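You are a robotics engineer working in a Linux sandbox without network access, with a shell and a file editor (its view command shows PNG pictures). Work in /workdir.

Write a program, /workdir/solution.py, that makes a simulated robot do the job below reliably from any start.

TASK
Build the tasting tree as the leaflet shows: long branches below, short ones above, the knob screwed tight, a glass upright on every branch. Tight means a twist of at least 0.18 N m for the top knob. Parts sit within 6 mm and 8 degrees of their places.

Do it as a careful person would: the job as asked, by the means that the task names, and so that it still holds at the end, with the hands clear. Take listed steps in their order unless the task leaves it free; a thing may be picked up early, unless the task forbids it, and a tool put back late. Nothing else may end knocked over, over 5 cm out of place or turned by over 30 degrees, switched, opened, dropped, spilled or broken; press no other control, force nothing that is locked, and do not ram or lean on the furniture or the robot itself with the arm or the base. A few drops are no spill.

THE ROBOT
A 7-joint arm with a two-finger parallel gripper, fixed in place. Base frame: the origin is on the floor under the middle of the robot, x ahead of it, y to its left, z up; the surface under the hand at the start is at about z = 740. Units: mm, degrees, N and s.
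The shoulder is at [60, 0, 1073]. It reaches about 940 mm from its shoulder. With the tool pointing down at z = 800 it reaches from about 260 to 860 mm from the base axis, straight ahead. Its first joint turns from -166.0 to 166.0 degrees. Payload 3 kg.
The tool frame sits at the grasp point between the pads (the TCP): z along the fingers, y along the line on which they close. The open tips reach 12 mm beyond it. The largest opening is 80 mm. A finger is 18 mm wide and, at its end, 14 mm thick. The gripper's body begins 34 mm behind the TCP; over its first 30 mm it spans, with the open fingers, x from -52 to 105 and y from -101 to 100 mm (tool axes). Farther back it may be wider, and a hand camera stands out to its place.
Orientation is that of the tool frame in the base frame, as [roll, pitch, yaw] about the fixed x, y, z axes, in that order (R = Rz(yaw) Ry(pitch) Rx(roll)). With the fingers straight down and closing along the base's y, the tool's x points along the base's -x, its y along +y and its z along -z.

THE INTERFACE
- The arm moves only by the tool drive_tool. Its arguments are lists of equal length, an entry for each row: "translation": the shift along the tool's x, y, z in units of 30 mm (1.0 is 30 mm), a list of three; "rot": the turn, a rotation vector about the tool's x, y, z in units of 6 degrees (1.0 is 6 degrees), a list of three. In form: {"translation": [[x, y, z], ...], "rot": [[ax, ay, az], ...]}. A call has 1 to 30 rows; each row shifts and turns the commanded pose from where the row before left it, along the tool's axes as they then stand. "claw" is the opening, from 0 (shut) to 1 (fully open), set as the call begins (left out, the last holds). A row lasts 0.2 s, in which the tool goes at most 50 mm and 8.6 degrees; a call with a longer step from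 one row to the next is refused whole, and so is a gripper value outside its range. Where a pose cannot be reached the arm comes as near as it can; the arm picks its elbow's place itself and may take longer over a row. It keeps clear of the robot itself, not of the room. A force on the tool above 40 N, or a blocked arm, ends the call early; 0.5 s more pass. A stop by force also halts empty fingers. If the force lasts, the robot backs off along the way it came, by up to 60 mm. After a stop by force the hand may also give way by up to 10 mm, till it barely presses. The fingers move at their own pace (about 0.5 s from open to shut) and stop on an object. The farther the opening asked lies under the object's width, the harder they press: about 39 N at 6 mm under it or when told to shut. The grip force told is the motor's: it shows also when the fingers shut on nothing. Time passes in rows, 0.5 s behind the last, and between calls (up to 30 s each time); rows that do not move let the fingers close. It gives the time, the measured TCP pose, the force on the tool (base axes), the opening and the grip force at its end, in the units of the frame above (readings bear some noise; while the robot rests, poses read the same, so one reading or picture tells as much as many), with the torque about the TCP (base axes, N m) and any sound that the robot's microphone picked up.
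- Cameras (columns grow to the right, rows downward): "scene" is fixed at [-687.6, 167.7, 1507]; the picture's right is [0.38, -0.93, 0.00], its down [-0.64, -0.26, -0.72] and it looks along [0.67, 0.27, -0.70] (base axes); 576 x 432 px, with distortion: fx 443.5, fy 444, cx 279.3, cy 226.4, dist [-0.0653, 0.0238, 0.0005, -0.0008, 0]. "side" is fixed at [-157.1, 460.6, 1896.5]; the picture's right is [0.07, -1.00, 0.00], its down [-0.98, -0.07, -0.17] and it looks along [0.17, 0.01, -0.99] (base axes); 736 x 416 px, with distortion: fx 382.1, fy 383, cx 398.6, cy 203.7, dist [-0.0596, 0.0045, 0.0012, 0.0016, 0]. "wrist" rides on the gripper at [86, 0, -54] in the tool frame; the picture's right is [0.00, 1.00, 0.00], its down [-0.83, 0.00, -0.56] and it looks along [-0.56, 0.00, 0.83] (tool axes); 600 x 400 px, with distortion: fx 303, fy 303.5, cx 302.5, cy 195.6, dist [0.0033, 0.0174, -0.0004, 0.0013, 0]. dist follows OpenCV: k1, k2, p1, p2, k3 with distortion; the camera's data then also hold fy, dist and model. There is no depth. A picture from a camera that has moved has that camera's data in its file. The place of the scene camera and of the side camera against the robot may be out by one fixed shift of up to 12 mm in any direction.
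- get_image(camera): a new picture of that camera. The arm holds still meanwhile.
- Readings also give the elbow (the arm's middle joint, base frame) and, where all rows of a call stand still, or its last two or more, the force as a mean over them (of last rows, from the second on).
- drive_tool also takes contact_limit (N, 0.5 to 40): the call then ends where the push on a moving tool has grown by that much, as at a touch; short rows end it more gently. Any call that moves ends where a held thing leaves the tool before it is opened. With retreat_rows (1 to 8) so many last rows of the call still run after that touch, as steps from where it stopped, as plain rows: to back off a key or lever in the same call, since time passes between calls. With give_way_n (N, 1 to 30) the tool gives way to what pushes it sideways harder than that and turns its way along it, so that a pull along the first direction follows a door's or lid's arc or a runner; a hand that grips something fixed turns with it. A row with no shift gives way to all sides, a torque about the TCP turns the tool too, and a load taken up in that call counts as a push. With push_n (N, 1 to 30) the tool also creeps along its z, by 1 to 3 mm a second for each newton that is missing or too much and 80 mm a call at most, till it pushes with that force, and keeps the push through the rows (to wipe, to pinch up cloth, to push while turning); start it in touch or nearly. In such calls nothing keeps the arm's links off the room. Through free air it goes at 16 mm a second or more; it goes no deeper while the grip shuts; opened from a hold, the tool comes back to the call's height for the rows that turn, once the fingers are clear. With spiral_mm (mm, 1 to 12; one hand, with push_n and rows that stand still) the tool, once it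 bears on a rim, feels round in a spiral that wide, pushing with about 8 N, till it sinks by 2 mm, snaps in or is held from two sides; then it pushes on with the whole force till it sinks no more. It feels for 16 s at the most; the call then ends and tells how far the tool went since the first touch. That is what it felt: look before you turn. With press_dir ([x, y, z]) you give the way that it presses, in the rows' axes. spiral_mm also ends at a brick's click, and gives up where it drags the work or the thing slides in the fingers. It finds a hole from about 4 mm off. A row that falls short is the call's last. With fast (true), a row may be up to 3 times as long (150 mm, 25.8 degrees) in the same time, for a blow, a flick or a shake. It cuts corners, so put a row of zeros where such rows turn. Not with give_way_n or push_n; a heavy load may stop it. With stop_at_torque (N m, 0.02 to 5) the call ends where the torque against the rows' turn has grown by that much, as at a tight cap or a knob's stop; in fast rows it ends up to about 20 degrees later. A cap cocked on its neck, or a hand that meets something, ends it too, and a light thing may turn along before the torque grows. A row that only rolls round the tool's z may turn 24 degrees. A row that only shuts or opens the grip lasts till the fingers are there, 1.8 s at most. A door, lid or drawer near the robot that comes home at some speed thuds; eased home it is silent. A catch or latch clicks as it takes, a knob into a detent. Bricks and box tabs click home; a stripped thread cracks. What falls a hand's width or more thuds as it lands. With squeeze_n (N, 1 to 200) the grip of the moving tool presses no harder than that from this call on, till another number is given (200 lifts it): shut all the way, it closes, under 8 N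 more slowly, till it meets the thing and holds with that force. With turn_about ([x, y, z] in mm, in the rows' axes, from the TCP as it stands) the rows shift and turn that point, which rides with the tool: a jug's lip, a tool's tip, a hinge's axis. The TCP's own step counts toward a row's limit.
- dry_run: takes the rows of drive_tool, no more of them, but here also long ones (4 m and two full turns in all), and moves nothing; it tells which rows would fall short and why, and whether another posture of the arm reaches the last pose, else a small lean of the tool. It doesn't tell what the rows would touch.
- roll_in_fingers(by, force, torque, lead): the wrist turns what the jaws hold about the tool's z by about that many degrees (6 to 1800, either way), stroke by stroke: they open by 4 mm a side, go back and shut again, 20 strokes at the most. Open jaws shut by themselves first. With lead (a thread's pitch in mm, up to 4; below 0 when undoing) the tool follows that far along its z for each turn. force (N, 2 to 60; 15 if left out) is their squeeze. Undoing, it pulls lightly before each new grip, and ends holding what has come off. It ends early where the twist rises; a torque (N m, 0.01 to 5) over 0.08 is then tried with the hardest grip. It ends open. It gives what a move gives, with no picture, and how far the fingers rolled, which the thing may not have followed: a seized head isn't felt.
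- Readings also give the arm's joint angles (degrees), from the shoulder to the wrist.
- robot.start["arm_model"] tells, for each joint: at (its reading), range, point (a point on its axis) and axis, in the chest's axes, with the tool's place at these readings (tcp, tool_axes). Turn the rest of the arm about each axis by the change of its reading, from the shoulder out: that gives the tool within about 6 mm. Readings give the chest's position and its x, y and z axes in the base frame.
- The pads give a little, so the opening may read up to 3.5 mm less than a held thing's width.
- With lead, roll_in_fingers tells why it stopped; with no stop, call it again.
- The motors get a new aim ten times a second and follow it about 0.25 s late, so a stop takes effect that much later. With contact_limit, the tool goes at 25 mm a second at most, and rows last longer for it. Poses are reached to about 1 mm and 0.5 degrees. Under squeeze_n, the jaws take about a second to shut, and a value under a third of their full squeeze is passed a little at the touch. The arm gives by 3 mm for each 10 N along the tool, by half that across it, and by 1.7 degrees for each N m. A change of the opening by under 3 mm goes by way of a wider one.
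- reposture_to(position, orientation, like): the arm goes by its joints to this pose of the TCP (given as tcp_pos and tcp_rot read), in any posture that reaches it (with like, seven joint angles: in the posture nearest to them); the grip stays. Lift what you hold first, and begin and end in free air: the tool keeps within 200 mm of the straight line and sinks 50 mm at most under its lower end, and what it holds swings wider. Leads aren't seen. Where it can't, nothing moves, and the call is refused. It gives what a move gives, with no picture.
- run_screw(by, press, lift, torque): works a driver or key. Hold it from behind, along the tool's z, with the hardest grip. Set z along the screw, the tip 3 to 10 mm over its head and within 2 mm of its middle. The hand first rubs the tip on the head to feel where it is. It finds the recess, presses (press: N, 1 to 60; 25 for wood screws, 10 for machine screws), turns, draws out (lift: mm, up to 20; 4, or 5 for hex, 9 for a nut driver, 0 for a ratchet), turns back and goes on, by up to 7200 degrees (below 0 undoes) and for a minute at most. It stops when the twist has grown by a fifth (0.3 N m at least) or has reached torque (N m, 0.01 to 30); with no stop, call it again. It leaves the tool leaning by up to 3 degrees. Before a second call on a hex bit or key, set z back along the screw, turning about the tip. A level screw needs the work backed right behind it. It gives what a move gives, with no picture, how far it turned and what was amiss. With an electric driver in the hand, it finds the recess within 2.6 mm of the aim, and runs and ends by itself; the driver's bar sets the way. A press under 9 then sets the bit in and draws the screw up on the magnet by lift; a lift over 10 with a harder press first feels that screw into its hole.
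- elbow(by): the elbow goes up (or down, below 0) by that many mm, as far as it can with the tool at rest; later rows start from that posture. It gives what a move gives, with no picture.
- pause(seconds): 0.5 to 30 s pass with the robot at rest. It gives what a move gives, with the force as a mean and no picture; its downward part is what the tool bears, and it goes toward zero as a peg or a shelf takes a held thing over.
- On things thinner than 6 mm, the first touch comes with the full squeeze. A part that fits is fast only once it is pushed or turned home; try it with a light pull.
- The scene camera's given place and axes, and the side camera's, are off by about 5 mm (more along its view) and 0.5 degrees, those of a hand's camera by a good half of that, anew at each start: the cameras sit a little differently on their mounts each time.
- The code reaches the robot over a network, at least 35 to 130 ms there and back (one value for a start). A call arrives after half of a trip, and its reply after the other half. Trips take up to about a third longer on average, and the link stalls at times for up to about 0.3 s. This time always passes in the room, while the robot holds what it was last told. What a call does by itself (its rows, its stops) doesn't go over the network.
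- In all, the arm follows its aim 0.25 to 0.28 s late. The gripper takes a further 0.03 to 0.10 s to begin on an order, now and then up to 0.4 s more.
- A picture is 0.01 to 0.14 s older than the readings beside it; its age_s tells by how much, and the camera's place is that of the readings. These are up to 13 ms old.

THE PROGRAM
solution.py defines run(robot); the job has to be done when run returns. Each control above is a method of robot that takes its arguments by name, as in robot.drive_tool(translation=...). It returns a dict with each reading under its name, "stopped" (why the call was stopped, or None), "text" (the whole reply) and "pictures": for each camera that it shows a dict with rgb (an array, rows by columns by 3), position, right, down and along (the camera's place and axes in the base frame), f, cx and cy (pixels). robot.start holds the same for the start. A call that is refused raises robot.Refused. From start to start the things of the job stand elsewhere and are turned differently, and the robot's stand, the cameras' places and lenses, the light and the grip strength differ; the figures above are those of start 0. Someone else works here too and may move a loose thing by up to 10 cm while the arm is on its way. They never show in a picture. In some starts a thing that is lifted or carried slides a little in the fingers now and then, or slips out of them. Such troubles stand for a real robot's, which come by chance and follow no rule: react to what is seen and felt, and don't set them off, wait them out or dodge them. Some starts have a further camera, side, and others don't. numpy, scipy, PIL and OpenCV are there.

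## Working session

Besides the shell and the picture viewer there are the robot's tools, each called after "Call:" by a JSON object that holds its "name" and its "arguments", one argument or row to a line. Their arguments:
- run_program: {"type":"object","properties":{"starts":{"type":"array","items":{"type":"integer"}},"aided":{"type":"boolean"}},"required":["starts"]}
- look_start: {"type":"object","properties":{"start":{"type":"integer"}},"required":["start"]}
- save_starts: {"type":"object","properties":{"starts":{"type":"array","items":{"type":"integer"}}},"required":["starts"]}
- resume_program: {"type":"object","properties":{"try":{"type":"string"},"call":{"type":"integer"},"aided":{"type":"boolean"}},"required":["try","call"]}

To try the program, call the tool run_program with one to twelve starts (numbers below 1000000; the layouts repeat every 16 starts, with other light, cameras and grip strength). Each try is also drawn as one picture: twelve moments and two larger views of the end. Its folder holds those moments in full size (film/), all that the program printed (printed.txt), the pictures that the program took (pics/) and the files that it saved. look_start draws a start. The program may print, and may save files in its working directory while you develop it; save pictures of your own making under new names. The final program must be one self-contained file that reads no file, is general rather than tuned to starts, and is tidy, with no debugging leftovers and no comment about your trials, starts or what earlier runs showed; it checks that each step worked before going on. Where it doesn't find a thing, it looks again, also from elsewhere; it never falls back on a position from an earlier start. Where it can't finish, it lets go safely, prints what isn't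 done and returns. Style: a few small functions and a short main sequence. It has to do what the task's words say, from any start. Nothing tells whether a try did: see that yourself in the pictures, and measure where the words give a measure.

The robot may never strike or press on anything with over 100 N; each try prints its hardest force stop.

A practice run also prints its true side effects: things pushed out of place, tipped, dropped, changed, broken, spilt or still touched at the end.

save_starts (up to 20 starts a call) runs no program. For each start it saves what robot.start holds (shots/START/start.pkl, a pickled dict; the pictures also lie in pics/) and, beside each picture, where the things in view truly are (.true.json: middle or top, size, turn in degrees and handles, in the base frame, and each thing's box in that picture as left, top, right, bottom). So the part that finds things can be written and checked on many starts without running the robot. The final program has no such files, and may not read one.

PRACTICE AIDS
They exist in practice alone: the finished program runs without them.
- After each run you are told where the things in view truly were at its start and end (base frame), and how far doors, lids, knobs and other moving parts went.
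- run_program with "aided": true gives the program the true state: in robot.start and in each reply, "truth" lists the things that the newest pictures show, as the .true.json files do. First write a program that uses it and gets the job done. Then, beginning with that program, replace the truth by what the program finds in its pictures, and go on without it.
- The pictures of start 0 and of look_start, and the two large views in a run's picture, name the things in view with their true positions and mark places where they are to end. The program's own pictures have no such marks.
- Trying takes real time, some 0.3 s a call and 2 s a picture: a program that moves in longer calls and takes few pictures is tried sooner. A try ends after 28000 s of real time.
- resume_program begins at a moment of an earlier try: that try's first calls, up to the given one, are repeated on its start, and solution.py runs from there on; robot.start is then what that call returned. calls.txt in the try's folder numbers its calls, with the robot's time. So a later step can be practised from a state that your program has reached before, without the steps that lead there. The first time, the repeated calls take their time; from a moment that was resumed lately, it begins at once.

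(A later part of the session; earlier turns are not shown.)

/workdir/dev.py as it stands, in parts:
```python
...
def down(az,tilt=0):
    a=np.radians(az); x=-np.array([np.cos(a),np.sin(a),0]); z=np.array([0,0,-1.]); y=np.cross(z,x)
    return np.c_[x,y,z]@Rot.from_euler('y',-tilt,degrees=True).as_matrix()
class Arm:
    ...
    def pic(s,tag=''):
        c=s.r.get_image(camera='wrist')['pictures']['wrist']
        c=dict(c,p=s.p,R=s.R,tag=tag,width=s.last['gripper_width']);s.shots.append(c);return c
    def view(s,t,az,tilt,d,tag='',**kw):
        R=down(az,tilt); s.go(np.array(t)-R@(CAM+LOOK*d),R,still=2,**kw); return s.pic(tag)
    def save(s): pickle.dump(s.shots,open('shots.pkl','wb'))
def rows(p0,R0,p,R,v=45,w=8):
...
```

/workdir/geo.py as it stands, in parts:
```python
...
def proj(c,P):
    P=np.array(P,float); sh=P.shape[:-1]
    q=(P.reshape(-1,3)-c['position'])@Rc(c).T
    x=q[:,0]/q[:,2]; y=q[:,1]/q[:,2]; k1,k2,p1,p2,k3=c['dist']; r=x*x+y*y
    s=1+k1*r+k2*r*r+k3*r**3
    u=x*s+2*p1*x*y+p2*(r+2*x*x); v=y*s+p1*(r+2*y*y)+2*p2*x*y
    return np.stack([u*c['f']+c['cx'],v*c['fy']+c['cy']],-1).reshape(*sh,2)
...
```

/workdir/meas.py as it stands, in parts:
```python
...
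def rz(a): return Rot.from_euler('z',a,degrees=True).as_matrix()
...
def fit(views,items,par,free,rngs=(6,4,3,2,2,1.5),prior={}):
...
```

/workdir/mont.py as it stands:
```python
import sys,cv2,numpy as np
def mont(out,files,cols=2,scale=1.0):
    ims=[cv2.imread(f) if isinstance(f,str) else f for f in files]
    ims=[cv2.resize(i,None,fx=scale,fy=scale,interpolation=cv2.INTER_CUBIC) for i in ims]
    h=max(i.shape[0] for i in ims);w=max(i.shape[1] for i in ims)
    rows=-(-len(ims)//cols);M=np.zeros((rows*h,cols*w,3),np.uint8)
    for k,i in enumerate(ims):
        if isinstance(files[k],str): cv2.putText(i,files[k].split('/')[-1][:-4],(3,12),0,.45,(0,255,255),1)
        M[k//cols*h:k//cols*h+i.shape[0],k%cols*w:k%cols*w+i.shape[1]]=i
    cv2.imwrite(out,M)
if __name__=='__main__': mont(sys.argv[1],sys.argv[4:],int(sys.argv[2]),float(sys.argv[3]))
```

Call:
{"name": "run_program", "arguments": {
  "starts": [0]
}}

```text
start 0: the program ran to its end; ended at 71 s after 50 calls; force stops 0; side effects: none; picture: runs/004_start0/film.png
truly, at the start (base frame, mm): tree foot middle [26.0, 573.0, 827.0], turned -9.0 degrees; trunk sleeve middle [222.0, 544.0, 775.0], turned -141.0 degrees; upper hub middle [28.0, 370.0, 752.0], turned 48.0 degrees; long branch middle [-280.0, 357.0, 755.0], turned 168.0 degrees; tasting glass middle [429.0, 474.0, 774.0], turned 180.0 degrees; long branch middle [-292.0, 569.0, 755.0], turned -83.0 degrees; tasting glass middle [556.0, 566.0, 774.0], turned 154.0 degrees; long branch middle [-275.0, 724.0, 755.0], turned -81.0 degrees; tasting glass middle [345.0, 373.0, 774.0], turned -39.0 degrees; long branch middle [-403.0, 580.0, 755.0], turned -53.0 degrees; tasting glass middle [220.0, 620.0, 774.0],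 turned 71.0 degrees; short branch middle [-164.0, 416.0, 755.0], turned 65.0 degrees; tasting glass middle [247.0, 411.0, 774.0], turned 111.0 degrees; short branch middle [-60.0, 400.0, 755.0], turned 95.0 degrees; tasting glass middle [155.0, 401.0, 774.0], turned -8.0 degrees; short branch middle [-133.0, 529.0, 755.0], turned -163.0 degrees
truly, at the end (base frame, mm): tree foot middle [26.0, 573.0, 827.0], turned -9.0 degrees; trunk sleeve middle [222.0, 544.0, 775.0], turned -141.0 degrees; upper hub middle [28.0, 370.0, 752.0], turned 48.0 degrees; long branch middle [-280.0, 357.0, 755.0], turned 168.0 degrees; tasting glass middle [429.0, 474.0, 774.0], turned 180.0 degrees; long branch middle [-292.0, 569.0, 755.0], turned -83.0 degrees; tasting glass middle [556.0, 566.0, 774.0], turned 154.0 degrees; long branch middle [-275.0, 724.0, 755.0], turned -81.0 degrees; tasting glass middle [345.0, 373.0, 774.0], turned -39.0 degrees; long branch middle [-403.0, 580.0, 755.0], turned -53.0 degrees; tasting glass middle [220.0, 620.0, 774.0], turned 71.0 degrees; short branch middle [-164.0, 416.0, 755.0], turned 65.0 degrees; tasting glass middle [247.0, 411.0, 774.0], turned 111.0 degrees; short branch middle [-60.0, 400.0, 755.0], turned 95.0 degrees; tasting glass middle [155.0, 401.0, 774.0], turned -8.0 degrees; short branch middle [-133.0, 529.0, 755.0], turned -163.0 degrees
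   0.  550. 1000.] err [-0.5 -1.3 -0.7] [-0.   0.1  0.2] [134.   7. -38. 123.   6.  52.   2.] [0.9, 0.5, -0.2] None 28.4
[ 0.  0. -5.] err [ 0.5 -0.6 -1.2] [179.9, 0.0, -90.1] 29.8 1.83
[ 0.78  0.57 -0.42] err [ 0.82 -0.57 -0.58] [179.8, 0.1, -90.1] 30.6 0.66
[0. 0. 5.] err [ 1.62  0.23 -0.48] [179.8, 0.1, -90.1] 32.0 0.88
[ 0.82 -0.4   0.21] err [ 1.   -0.17 -0.89] [179.9, 0.1, -90.1] 32.8 0.53
[ 0.  0. -5.] err [ 1.1  -0.47 -0.49] [179.9, 0.0, -90.1] 34.2 0.91
[-0.61 -0.13 -0.1 ] err [ 0.7   0.46 -0.19] [179.9, 0.1, -90.1] 35.1 1.37
[0. 0. 5.] err [ 0.6   0.76 -0.49] [179.9, 0.1, -90.1] 36.5 0.72
[-0.19  0.87  1.18] err [ 0.59  0.58 -0.07] [179.9, 0.0, -90.1] 37.3 0.46
[ 0.  0. -5.] err [0.99 0.18 0.03] [179.9, 0.0, -90.1] 38.7 0.74
[-0.77  0.24  0.26] err [ 0.66 -0.36 -0.13] [179.9, 0.1, -90.1] 39.5 0.46
[0. 0. 5.] err [ 0.46  0.84 -0.53] [179.9, 0.1, -90.1] 40.9 1.69
[-1.32  0.03  0.41] err [ 0.89  0.11 -0.74] [179.9, 0.1, -90.1] 41.8 0.65
[ 0.  0. -5.] err [ 0.89  0.21 -0.54] [179.9, 0.0, -90.1] 43.2 0.73
[0.03 1.2  0.11] err [0.56 0.01 0.55] [179.8, 0.1, -90.1] 44.1 0.51
[0. 0. 5.] err [ 0.76 -0.09 -0.15] [179.9, 0.1, -90.1] 45.5 0.72
[-0.44  0.15  0.62] err [ 1.   -0.04  0.33] [179.9, 0.0, -90.1] 46.3 1.15
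[ 0.  0. -5.] err [ 0.6   0.66 -0.67] [179.8, 0.0, -90.1] 47.7 0.74
[-0.1  -0.64  0.52] err [ 1.2   0.21 -1.19] [179.9, 0.1, -90.1] 48.5 0.65
[0. 0. 5.] err [1.2  0.41 0.11] [179.9, 0.1, -90.1] 49.9 1.05
[0.44 0.51 0.7 ] err [1.66 0.2  0.21] [179.9, 0.0, -90.1] 50.8 0.63
[ 0.  0. -5.] err [ 0.86  0.2  -0.59] [179.9, 0.0, -90.1] 52.4 1.62
[-0.85  0.16 -0.34] err [ 1.12 -0.35 -0.15] [179.9, 0.1, -90.1] 53.2 0.45
[0. 0. 5.] err [ 0.72 -0.45 -0.35] [179.8, 0.1, -90.1] 54.6 0.71
[0.25 0.22 0.23] err [ 0.06 -0.08  0.02] [179.9, 0.0, -90.1] 55.4 0.54
go [-330.  400. 1170.] err [ 62.7  32.  -31.9] [ 0.13  0.18 -6.  ] [ 26.  14. 107. 112. -14.  72.  24.] [0.1, -0.2, -1.2] None 60.5
go [-330.  330. 1170.] err [ 0.2 -3.3 -1.1] [ 0.06 -0.31  0.3 ] [ 54.  50. 113. 111. -45.  93.  54.] [-0.4, 0.2, -0.2] None 62.7
1.1280827522277832
go [-330.  330. 1170.] err [ 0.9  0.2 -0.6] [-0.22 -0.04 -0.1 ] [ 52.  48. 112. 111. -43.  92.  98.] [-0.4, 0.8, -0.6] None 64.6
1.1074185371398926
go [-330.  330. 1170.] err [ 0.9  0.2 -0.1] [ 0.01  0.14 24.2 ] [ 52.  48. 113. 111. -43.  91. 119.] [0.6, 0.1, 0.4] None 66.1
1.034416675567627
go [-330.  330. 1170.] err [1.2 0.6 0.9] [-0.05  0.09  0.4 ] [ 66.  72. 119. 109. -62. 110. -26.] [0.1, 0.1, -0.4] None 70.9
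1.0689561367034912
```

```bash
cd /workdir; cat runs/004*/printed.txt; python3 -c "
import pickle,cv2,numpy as np
from mont import mont
S=pickle.load(open('runs/004_start0/hand.pkl','rb'))
mont('v/a.png',[(255*(s['rgb'][:,:,::-1]/255.)**.7).astype(np.uint8) for s in S],2,1.5)"
```

```text
go [   0.  550. 1000.] err [ 0.4  2.5 -0.5] [-0.2 -0.2  0.1] [ 74.   6.  22. 122.  -3.  52.   8.] [-0.5, 0.8, 0.5] None 3.0
go [   0.  550. 1000.] err [-0.  -0.3  0.6] [-0.  -0.1 -0.1] [ 74.   6.  22. 123.  -3.  52.   8.] [0.0, -0.5, -0.1] None 3.9
{'stopped': None, 'text': 'would fall short: row 13, 14, 15, 16, 17, 18, 19, 20, 21, 22, 23, 24, 25, 26, 27, 28, 29, 30 (row 13: joint 1, 7 at its end (1 is at the shoulder); short by 1.0 mm and 5.0 degrees; another posture of the arm reaches the last pose)', 'would fall short': 'row 13, 14, 15, 16, 17, 18, 19, 20, 21, 22, 23, 24, 25, 26, 27, 28, 29, 30 (row 13: joint 1, 7 at its end (1 is at the shoulder); short by 1.0 mm and 5.0 degrees; another posture of the arm reaches the last pose)', 'pictures': {}} 0.7342922687530518
{'stopped': None, 'text': 'would fall short: row 27, 28, 29, 30 (row 27: joint 2, 7 at its end (1 is at the shoulder); short by 3.0 mm and 8.0 degrees; another posture of the arm reaches the last pose)', 'would fall short': 'row 27, 28, 29, 30 (row 27: joint 2, 7 at its end (1 is at the shoulder); short by 3.0 mm and 8.0 degrees; another posture of the arm reaches the last pose)', 'pictures': {}} 1.190744400024414
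[-0.1, 548.1, 1000.5] [179.9, 0.2, -9.8] [68.8, 5.9, 27.8, 123.0, -3.1, 51.9, -71.8] [60.2, 114.2, 1379.6] None 5.5
[-0.9, 547.5, 1000.0] [-179.6, -0.1, 70.1] [69.5, 5.6, 27.2, 123.3, -2.9, 51.4, -151.7] [63.2, 111.6, 1380.7] None 7.1
[-0.3, 547.2, 1000.9] [179.8, -0.3, 150.1] [18.7, 30.9, 83.8, 121.5, -36.0, 59.9, -208.8] [194.5, 132.3, 1341.0] None 10.0
[0.3, 548.0, 1000.3] [179.7, -0.2, 171.3] [25.0, 90.3, 106.9, 116.7, -82.7, 104.9, -208.8] [314.9, 206.5, 1094.0] None 12.0
clock: 12.0
tcp_pos: [0.3, 548.0, 1000.3]
tcp_rot: [179.7, -0.2, 171.3]
wrist_force: [-0.1, -0.3, 0.6]
torque: [-0.01, 0.02, 0.01]
gripper_width: 80.2
gripper_force: 0.1
joint angles: [25.0, 90.3, 106.9, 116.7, -82.7, 104.9, -208.8]
elbow: [314.9, 206.5, 1094.0]
out of reach, approached as far as the arm can: row 2 (row 2: joint 7 at its end (1 is at the shoulder); short by 1.0 mm and 19.0 degrees)
joints allow a turn about the tool's z of: [330.0, 0.0]
chest position: [-0.0, -0.1, 1073.0]
chest axes: [[1.0, 0.0, 0.0], [0.0, 1.0, 0.0], [0.0, 0.0, 1.0]]
[-0.2, 547.8, 1000.5] [180.0, -0.2, 91.0] [21.8, 77.7, 101.3, 117.1, -74.1, 94.0, -130.3] [313.6, 190.9, 1156.9] None 13.4
[0.1, 548.3, 999.7] [-179.9, -0.1, 10.8] [20.5, 69.8, 98.0, 117.4, -68.6, 87.6, -52.0] [305.4, 179.0, 1191.9] None 14.8
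[0.3, 547.6, 999.8] [-180.0, 0.1, -69.2] [19.0, 60.1, 94.4, 118.3, -61.4, 79.7, 25.0] [288.3, 165.1, 1236.1] None 16.2
[0.0, 548.4, 1000.1] [179.7, -0.1, -149.1] [18.1, 47.2, 89.7, 119.4, -51.1, 70.0, 99.5] [255.0, 149.2, 1288.2] None 17.6
[-0.2, 548.4, 1001.4] [180.0, -0.5, 158.6] [81.2, 5.2, 15.2, 123.1, -1.2, 51.7, 118.5] [56.5, 110.8, 1378.6] None 20.3
[-0.3, 549.0, 1000.2] [-179.9, -0.4, 144.9] [163.7, 14.8, -70.0, 122.4, 17.9, 53.6, 118.6] [-20.6, 106.3, 1371.0] None 22.9
[0.7, 550.4, 999.6] [-179.9, -0.3, 144.0] [163.3, 15.3, -69.7, 122.2, 18.3, 53.7, 119.3] [-25.1, 107.7, 1369.9] None 23.7
clock: 23.7
tcp_pos: [0.7, 550.4, 999.6]
tcp_rot: [-179.9, -0.3, 144.0]
wrist_force: [0.2, 0.5, -0.7]
torque: [0.03, -0.02, 0.03]
gripper_width: 80.2
gripper_force: 0.0
joint angles: [163.3, 15.3, -69.7, 122.2, 18.3, 53.7, 119.3]
elbow: [-25.1, 107.7, 1369.9]
out of reach, approached as far as the arm can: row 1 (row 1: joint 1, 7 at its end (1 is at the shoulder); short by 1.0 mm and 19.0 degrees)
joints allow a turn about the tool's z of: [0.0, -330.0]
chest position: [-0.0, -0.1, 1073.0]
chest axes: [[1.0, 0.0, 0.0], [0.0, 1.0, 0.0], [0.0, 0.0, 1.0]]
go [   0.  550. 1000.] err [-0.1  0.8  0.7] [-0.2  0.1  0.1] [147.   9. -52. 122.   9.  53.  90.] [0.6, 0.1, -0.4] None 25.3
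go [   0.  550. 1000.] err [-0.5 -1.3 -0.7] [-0.   0.1  0.2] [134.   7. -38. 123.   6.  52.   2.] [0.9, 0.5, -0.2] None 28.4
[ 0.  0. -5.] err [ 0.5 -0.6 -1.2] [179.9, 0.0, -90.1] 29.8 1.83
[ 0.78  0.57 -0.42] err [ 0.82 -0.57 -0.58] [179.8, 0.1, -90.1] 30.6 0.66
[0. 0. 5.] err [ 1.62  0.23 -0.48] [179.8, 0.1, -90.1] 32.0 0.88
[ 0.82 -0.4   0.21] err [ 1.   -0.17 -0.89] [179.9, 0.1, -90.1] 32.8 0.53
[ 0.  0. -5.] err [ 1.1  -0.47 -0.49] [179.9, 0.0, -90.1] 34.2 0.91
[-0.61 -0.13 -0.1 ] err [ 0.7   0.46 -0.19] [179.9, 0.1, -90.1] 35.1 1.37
[0. 0. 5.] err [ 0.6   0.76 -0.49] [179.9, 0.1, -90.1] 36.5 0.72
[-0.19  0.87  1.18] err [ 0.59  0.58 -0.07] [179.9, 0.0, -90.1] 37.3 0.46
[ 0.  0. -5.] err [0.99 0.18 0.03] [179.9, 0.0, -90.1] 38.7 0.74
[-0.77  0.24  0.26] err [ 0.66 -0.36 -0.13] [179.9, 0.1, -90.1] 39.5 0.46
[0. 0. 5.] err [ 0.46  0.84 -0.53] [179.9, 0.1, -90.1] 40.9 1.69
[-1.32  0.03  0.41] err [ 0.89  0.11 -0.74] [179.9, 0.1, -90.1] 41.8 0.65
[ 0.  0. -5.] err [ 0.89  0.21 -0.54] [179.9, 0.0, -90.1] 43.2 0.73
[0.03 1.2  0.11] err [0.56 0.01 0.55] [179.8, 0.1, -90.1] 44.1 0.51
[0. 0. 5.] err [ 0.76 -0.09 -0.15] [179.9, 0.1, -90.1] 45.5 0.72
[-0.44  0.15  0.62] err [ 1.   -0.04  0.33] [179.9, 0.0, -90.1] 46.3 1.15
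[ 0.  0. -5.] err [ 0.6   0.66 -0.67] [179.8, 0.0, -90.1] 47.7 0.74
[-0.1  -0.64  0.52] err [ 1.2   0.21 -1.19] [179.9, 0.1, -90.1] 48.5 0.65
[0. 0. 5.] err [1.2  0.41 0.11] [179.9, 0.1, -90.1] 49.9 1.05
[0.44 0.51 0.7 ] err [1.66 0.2  0.21] [179.9, 0.0, -90.1] 50.8 0.63
[ 0.  0. -5.] err [ 0.86  0.2  -0.59] [179.9, 0.0, -90.1] 52.4 1.62
[-0.85  0.16 -0.34] err [ 1.12 -0.35 -0.15] [179.9, 0.1, -90.1] 53.2 0.45
[0. 0. 5.] err [ 0.72 -0.45 -0.35] [179.8, 0.1, -90.1] 54.6 0.71
[0.25 0.22 0.23] err [ 0.06 -0.08  0.02] [179.9, 0.0, -90.1] 55.4 0.54
go [-330.  400. 1170.] err [ 62.7  32.  -31.9] [ 0.13  0.18 -6.  ] [ 26.  14. 107. 112. -14.  72.  24.] [0.1, -0.2, -1.2] None 60.5
go [-330.  330. 1170.] err [ 0.2 -3.3 -1.1] [ 0.06 -0.31  0.3 ] [ 54.  50. 113. 111. -45.  93.  54.] [-0.4, 0.2, -0.2] None 62.7
1.1280827522277832
go [-330.  330. 1170.] err [ 0.9  0.2 -0.6] [-0.22 -0.04 -0.1 ] [ 52.  48. 112. 111. -43.  92.  98.] [-0.4, 0.8, -0.6] None 64.6
1.1074185371398926
go [-330.  330. 1170.] err [ 0.9  0.2 -0.1] [ 0.01  0.14 24.2 ] [ 52.  48. 113. 111. -43.  91. 119.] [0.6, 0.1, 0.4] None 66.1
1.034416675567627
go [-330.  330. 1170.] err [1.2 0.6 0.9] [-0.05  0.09  0.4 ] [ 66.  72. 119. 109. -62. 110. -26.] [0.1, 0.1, -0.4] None 70.9
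1.0689561367034912
```

View /workdir/v/a.png

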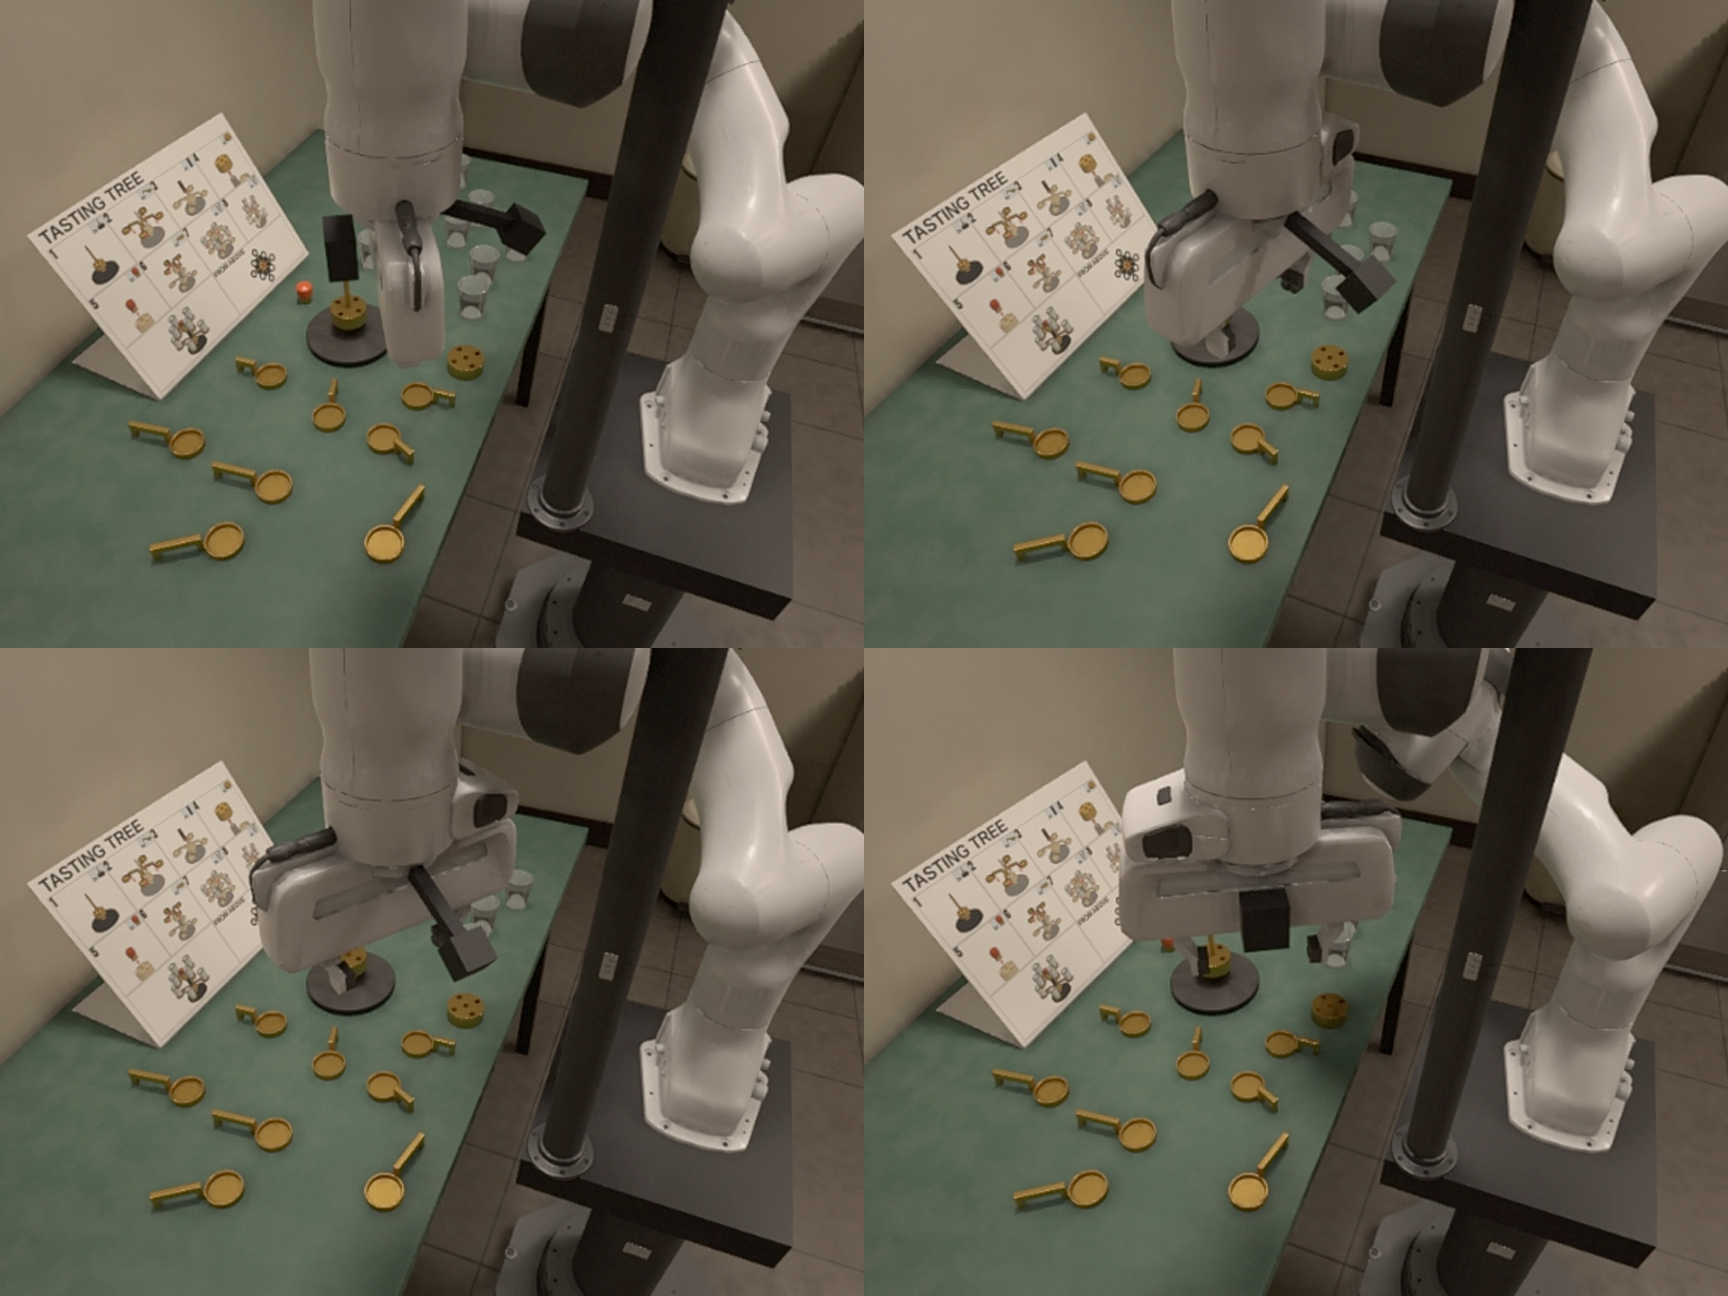

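```bash
cd /workdir; cat > h1.py <<'E'
from geo import *
from mont import mont
np.set_printoptions(precision=1,suppress=True)
S=pickle.load(open('runs/004_start0/hand.pkl','rb'))
def intool(c):
    c=dict(c);R=c['R'];c['position']=R.T@(c['position']-c['p'])
    for k in('right','down','along'): c[k]=R.T@c[k]
    return c
C=[intool(c) for c in S]
B=[((-20,-101,-64),(20,100,-34)),((-32,-103,-100),(32,102,-55)),((-54,-15,-92),(-28,15,-56)),((72,-15,-82),(106,15,-46)),((-45,-45,-270),(45,45,-100)),((-10,40,-34),(10,66,12)),((-10,-66,-34),(10,-40,12))]
ims=[]
for c in C:
    Z=4;m=proj(c,np.array([[0,0,-80.]]))[0];A=np.array([[Z,0,450-Z*m[0]],[0,Z,330-Z*m[1]]])
    im=cv2.warpAffine((255*(c['rgb'][:,:,::-1]/255.)**.6).astype(np.uint8),A,(900,660),flags=cv2.INTER_CUBIC)
    for k,(lo,hi) in enumerate(B):
        V=np.array([[(lo,hi)[i>>a&1][a] for a in range(3)] for i in range(8)],float);u=np.c_[proj(c,V),np.ones(8)]@A.T
        for i in range(8):
            for a in range(3):
                if not i>>a&1: cv2.line(im,tuple(u[i].astype(int).tolist()),tuple(u[i|1<<a].astype(int).tolist()),[(0,0,255),(255,0,0),(0,255,255),(255,0,255),(255,255,0),(0,255,0),(0,255,0)][k],1,cv2.LINE_AA)
    ims.append(im)
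mont('v/a.png',ims,2,1)
E
python3 h1.py
```

```text
(no output)
```

View /workdir/v/a.png

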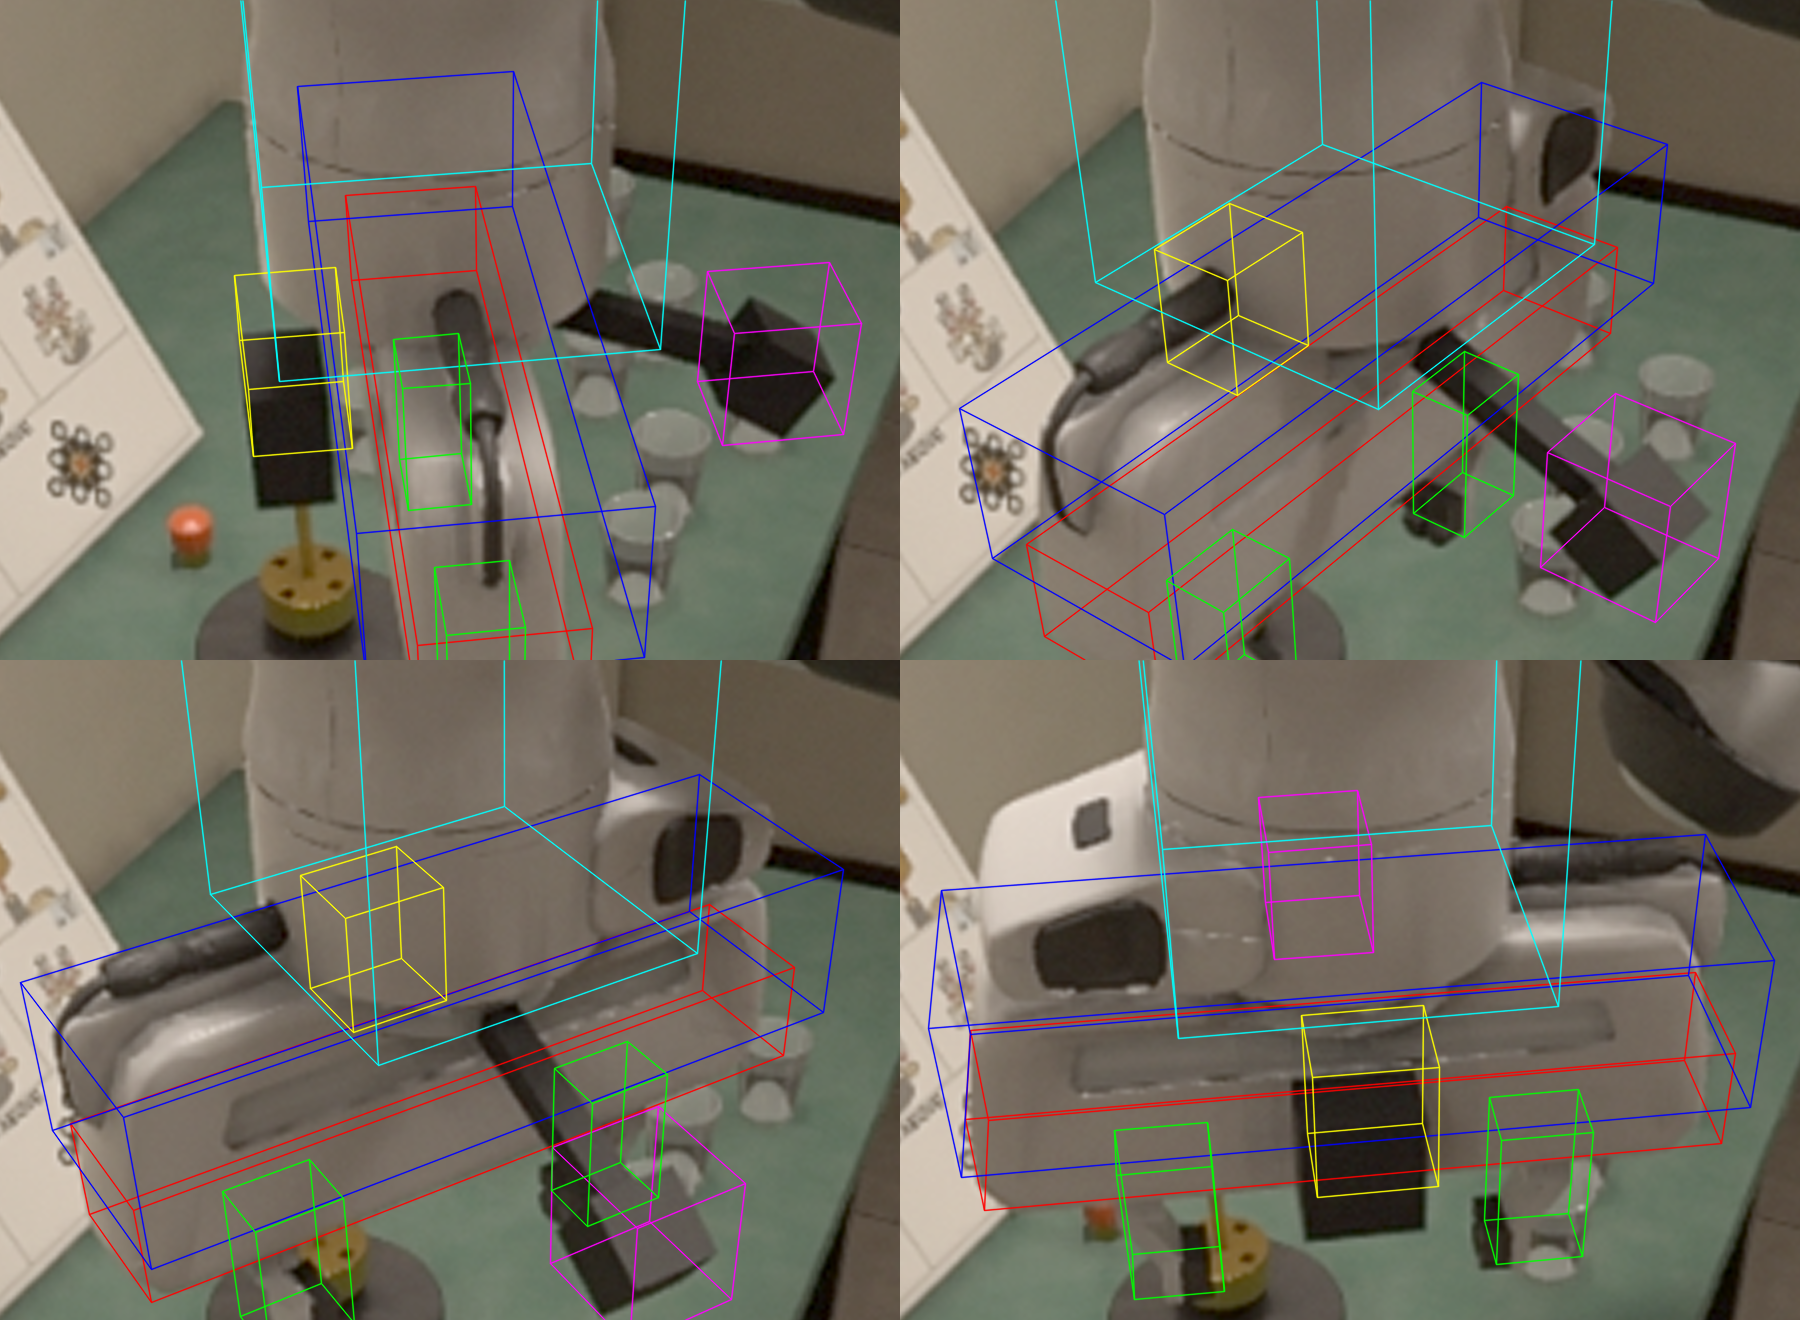

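```bash
cd /workdir; cat > dev2.py <<'E'
from dev import *
import meas, m1, time
from meas import rz
par=pickle.load(open('/workdir/par2.pkl','rb'))
class Arm2(Arm):
    def __init__(s,robot):
        super().__init__(robot); s.cp=s.p; s.cR=s.R
    def sync(s,g=1.):
        s.cp=s.cp+g*(s.p-s.cp); s.cR=s.cR@Rot.from_rotvec(g*Rot.from_matrix(s.cR.T@s.R).as_rotvec()).as_matrix()
    def go(s,p,R=None,v=45,w=8,still=0,g=.5,**kw):
        R=s.cR if R is None else R
        p=np.array(p,float);T,Q=rows(s.cp,s.cR,p,R,v,w)
        T+=[[0,0,0]]*still;Q+=[[0,0,0]]*still
        for i in range(0,len(T),30):
            s.last=s.r.drive_tool(translation=T[i:i+30],rot=Q[i:i+30],**kw)
        s.cp,s.cR=p,R;s.rep(p,R)
        s.sync(1 if s.last['stopped'] or 'push_n' in kw or np.linalg.norm(s.p-p)>3 else g)
    def rep(s,p,R):
        print('go',p,'err',s.p-p,Rot.from_matrix(s.R@R.T).as_rotvec(degrees=True),'F',s.last['wrist_force'],s.last['torque'],'w',s.last['gripper_width'],s.last['gripper_force'],s.last['stopped'],s.last['clock'],{k:v for k,v in s.last.items() if k not in s.r.start and k not in('truth',) and 'joints allow' not in k})
    def exact(s,p,R,n=3):
        for i in range(n):
            s.go(p,R)
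            if np.linalg.norm((s.p-p)[:2])<.3: break
    def up(s,z): s.go([*s.cp[:2],z])
E
cat > solution.py <<'E'
import sys,time; sys.path.insert(0,'/workdir')
from dev2 import *
def run(robot):
    a=Arm2(robot)
    a.go([0,500,1000],down(90))
    a.go([26,600,955],down(90));a.go([40,540,955],down(90));a.pic('foot')
    a.up(1000)
    F=np.array([par['fx'],par['fy'],740]);fa=par['fa']
    B=np.array([par['lx'],par['ly'],740]);ba=par['la']
    g=np.array([47,0,25.])
    R=down(ba+180);P=B+rz(ba)@g
    a.go([*P[:2],1000],R,claw=.4);a.go(P+[0,0,40],R);a.pic('pre');a.go(P,R);a.exact(P,R)
    a.go(a.cp,claw=0,still=3,g=0);a.pic('grip')
    G=(a.R.T@(B-a.p),a.R.T@rz(ba));print(G)
    a.up(980);a.pic('held')
    ta=fa+180;R=rz(ta)@G[1].T;P=F+rz(ta)@[21,0,69.5]-R@G[0]
    a.go([*P[:2],980],R);a.go(P+[0,0,15],R);a.pic('over');a.exact(P+[0,0,2],R);a.pic('over2')
    a.go(P+[0,0,-23],R,v=2,contact_limit=3,g=0);a.pic('in')
    print(a.last['text'])
    a.go(a.cp,still=3,push_n=6,spiral_mm=2);print(a.last['text']);a.pic('in2');print('depth',P-a.p)
    a.go(a.cp+[0,0,3],g=0);a.pic('pull')
    a.go(a.cp,claw=.3,still=2);a.go(a.cp+[0,0,30]);a.pic('left');a.up(960);a.pic('left')
    a.view(F+rz(ta)@[50,0,69],ta+90,0,230,'after')
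    a.save()
E
```

```text
(no output)
```

Call:
{"name": "run_program", "arguments": {
  "starts": [0]
}}

```text
start 0: the program crashed; ended at 0 s after 0 calls; force stops 0; side effects: none; picture: runs/005_start0/film.png
truly, at the start (base frame, mm): tree foot middle [26.0, 573.0, 827.0], turned -9.0 degrees; trunk sleeve middle [222.0, 544.0, 775.0], turned -141.0 degrees; upper hub middle [28.0, 370.0, 752.0], turned 48.0 degrees; long branch middle [-280.0, 357.0, 755.0], turned 168.0 degrees; tasting glass middle [429.0, 474.0, 774.0], turned 180.0 degrees; long branch middle [-292.0, 569.0, 755.0], turned -83.0 degrees; tasting glass middle [556.0, 566.0, 774.0], turned 154.0 degrees; long branch middle [-275.0, 724.0, 755.0], turned -81.0 degrees; tasting glass middle [345.0, 373.0, 774.0], turned -39.0 degrees; long branch middle [-403.0, 580.0, 755.0], turned -53.0 degrees; tasting glass middle [220.0, 620.0, 774.0], turned 71.0 degrees; short branch middle [-164.0, 416.0, 755.0], turned 65.0 degrees; tasting glass middle [247.0, 411.0, 774.0], turned 111.0 degrees; short branch middle [-60.0, 400.0, 755.0], turned 95.0 degrees; tasting glass middle [155.0, 401.0, 774.0], turned -8.0 degrees; short branch middle [-133.0, 529.0, 755.0], turned -163.0 degrees
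truly, at the end (base frame, mm): tree foot middle [26.0, 573.0, 827.0], turned -9.0 degrees; trunk sleeve middle [222.0, 544.0, 775.0], turned -141.0 degrees; upper hub middle [28.0, 370.0, 752.0], turned 48.0 degrees; long branch middle [-280.0, 357.0, 755.0], turned 168.0 degrees; tasting glass middle [429.0, 474.0, 774.0], turned 180.0 degrees; long branch middle [-292.0, 569.0, 755.0], turned -83.0 degrees; tasting glass middle [556.0, 566.0, 774.0], turned 154.0 degrees; long branch middle [-275.0, 724.0, 755.0], turned -81.0 degrees; tasting glass middle [345.0, 373.0, 774.0], turned -39.0 degrees; long branch middle [-403.0, 580.0, 755.0], turned -53.0 degrees; tasting glass middle [220.0, 620.0, 774.0], turned 71.0 degrees; short branch middle [-164.0, 416.0, 755.0], turned 65.0 degrees; tasting glass middle [247.0, 411.0, 774.0], turned 111.0 degrees; short branch middle [-60.0, 400.0, 755.0], turned 95.0 degrees; tasting glass middle [155.0, 401.0, 774.0], turned -8.0 degrees; short branch middle [-133.0, 529.0, 755.0], turned -163.0 degrees
Traceback (most recent call last):
  File "solution.py", line 2, in <module>
    from dev2 import *
  File "/workdir/dev2.py", line 2, in <module>
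    import meas, m1, time
  File "/workdir/m1.py", line 2, in <module>
    S=pickle.load(open('runs/003_start0/shots.pkl','rb'))
                  ~~~~^^^^^^^^^^^^^^^^^^^^^^^^^^^^^^^^^^
FileNotFoundError: [Errno 2] No such file or directory: 'runs/003_start0/shots.pkl'
```

```bash
cd /workdir; cat > last.sh <<'E'
#!/bin/bash
# montage of saved shots of the newest run
d=$(ls -d runs/* | tail -1)
python3 -c "
import pickle,cv2,numpy as np
from mont import mont
S=pickle.load(open('$d/shots.pkl','rb'))
ims=[]
for i,s in enumerate(S):
    a=np.ascontiguousarray((255*(s['rgb'][:,:,::-1]/255.)**.7).astype(np.uint8));cv2.putText(a,str(i)+s['tag'],(3,14),0,.5,(0,255,255),1);ims.append(a)
mont('v/a.png',ims[${1:-0}:${2:-99}],3,1)"
E
chmod +x last.sh; ./last.sh; grep -v '^chest\|^elbow\|^joint' runs/005*/printed.txt | head -50
```

```text
Traceback (most recent call last):
  File "solution.py", line 2, in <module>
    from dev2 import *
  File "/workdir/dev2.py", line 2, in <module>
    import meas, m1, time
  File "/workdir/m1.py", line 2, in <module>
    S=pickle.load(open('runs/003_start0/shots.pkl','rb'))
                  ~~~~^^^^^^^^^^^^^^^^^^^^^^^^^^^^^^^^^^
FileNotFoundError: [Errno 2] No such file or directory: 'runs/003_start0/shots.pkl'Traceback (most recent call last):
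  File "<string>", line 4, in <module>
    S=pickle.load(open('runs/005_start0/shots.pkl','rb'))
                  ~~~~^^^^^^^^^^^^^^^^^^^^^^^^^^^^^^^^^^
FileNotFoundError: [Errno 2] No such file or directory: 'runs/005_start0/shots.pkl'
```

View /workdir/v/a.png

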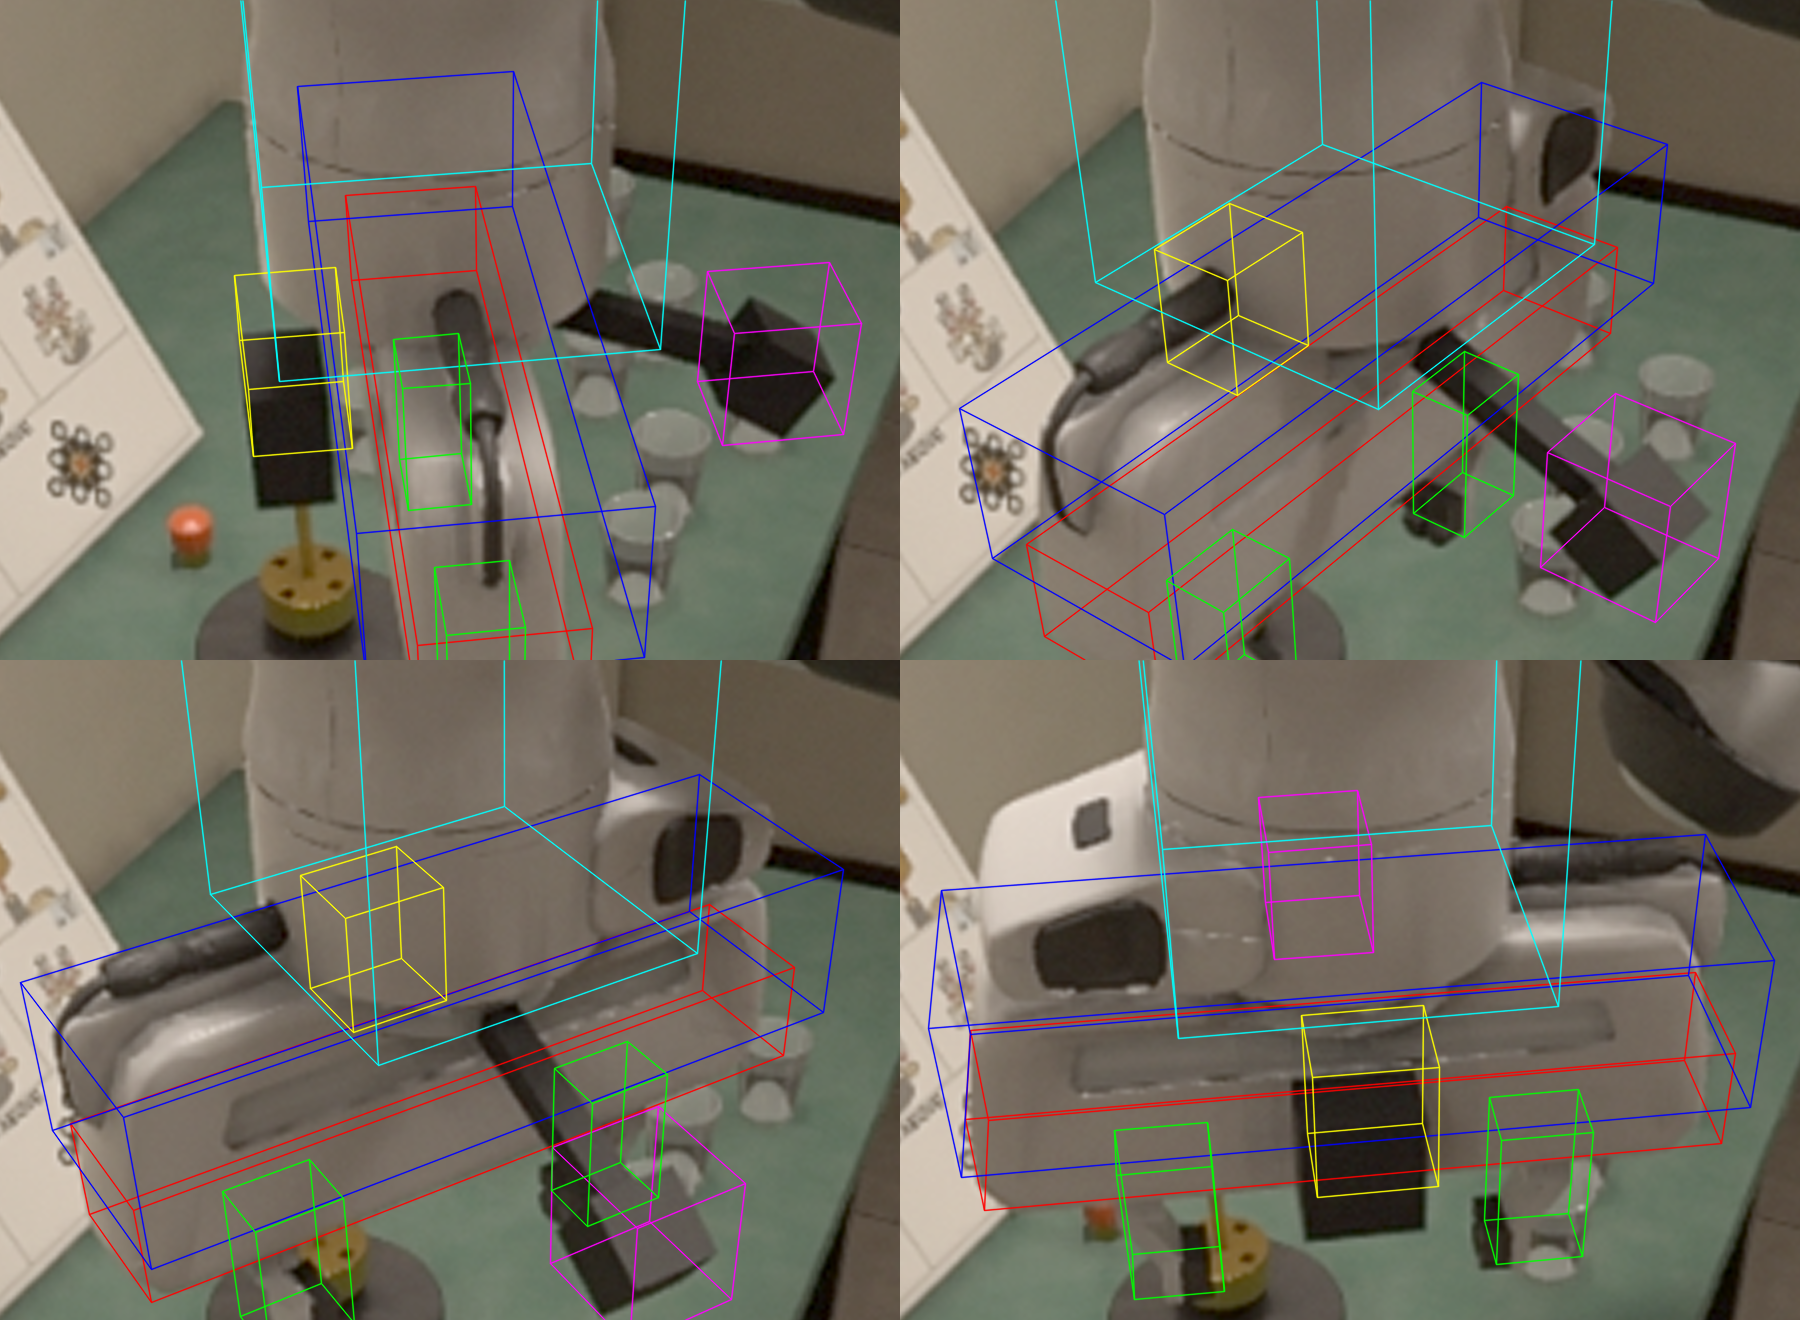

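```bash
cd /workdir; sed -i "s#open('runs/003#open('/workdir/runs/003#" m1.py; python3 - <<'E'
s=open('solution.py').read()
s=s.replace("    a.up(1000)\n","""    t=[t for t in a.last['truth'] if t['name']=='tree foot'][0];print(t)
    par.update(fx=t['centre'][0]+.5,fy=t['centre'][1]-.8,fa=t['yaw'])
    a.view([*t['centre'][:2],809],90,-10,230,'foot');a.view([*t['centre'][:2],809],170,-10,230,'foot')
    meas.fit(a.shots,[(m1.foot,'f',[1,2])],par,['fx','fy','fa'])
    a.up(1000)
""")
open('solution.py','w').write(s)
E
```

```text
(no output)
```

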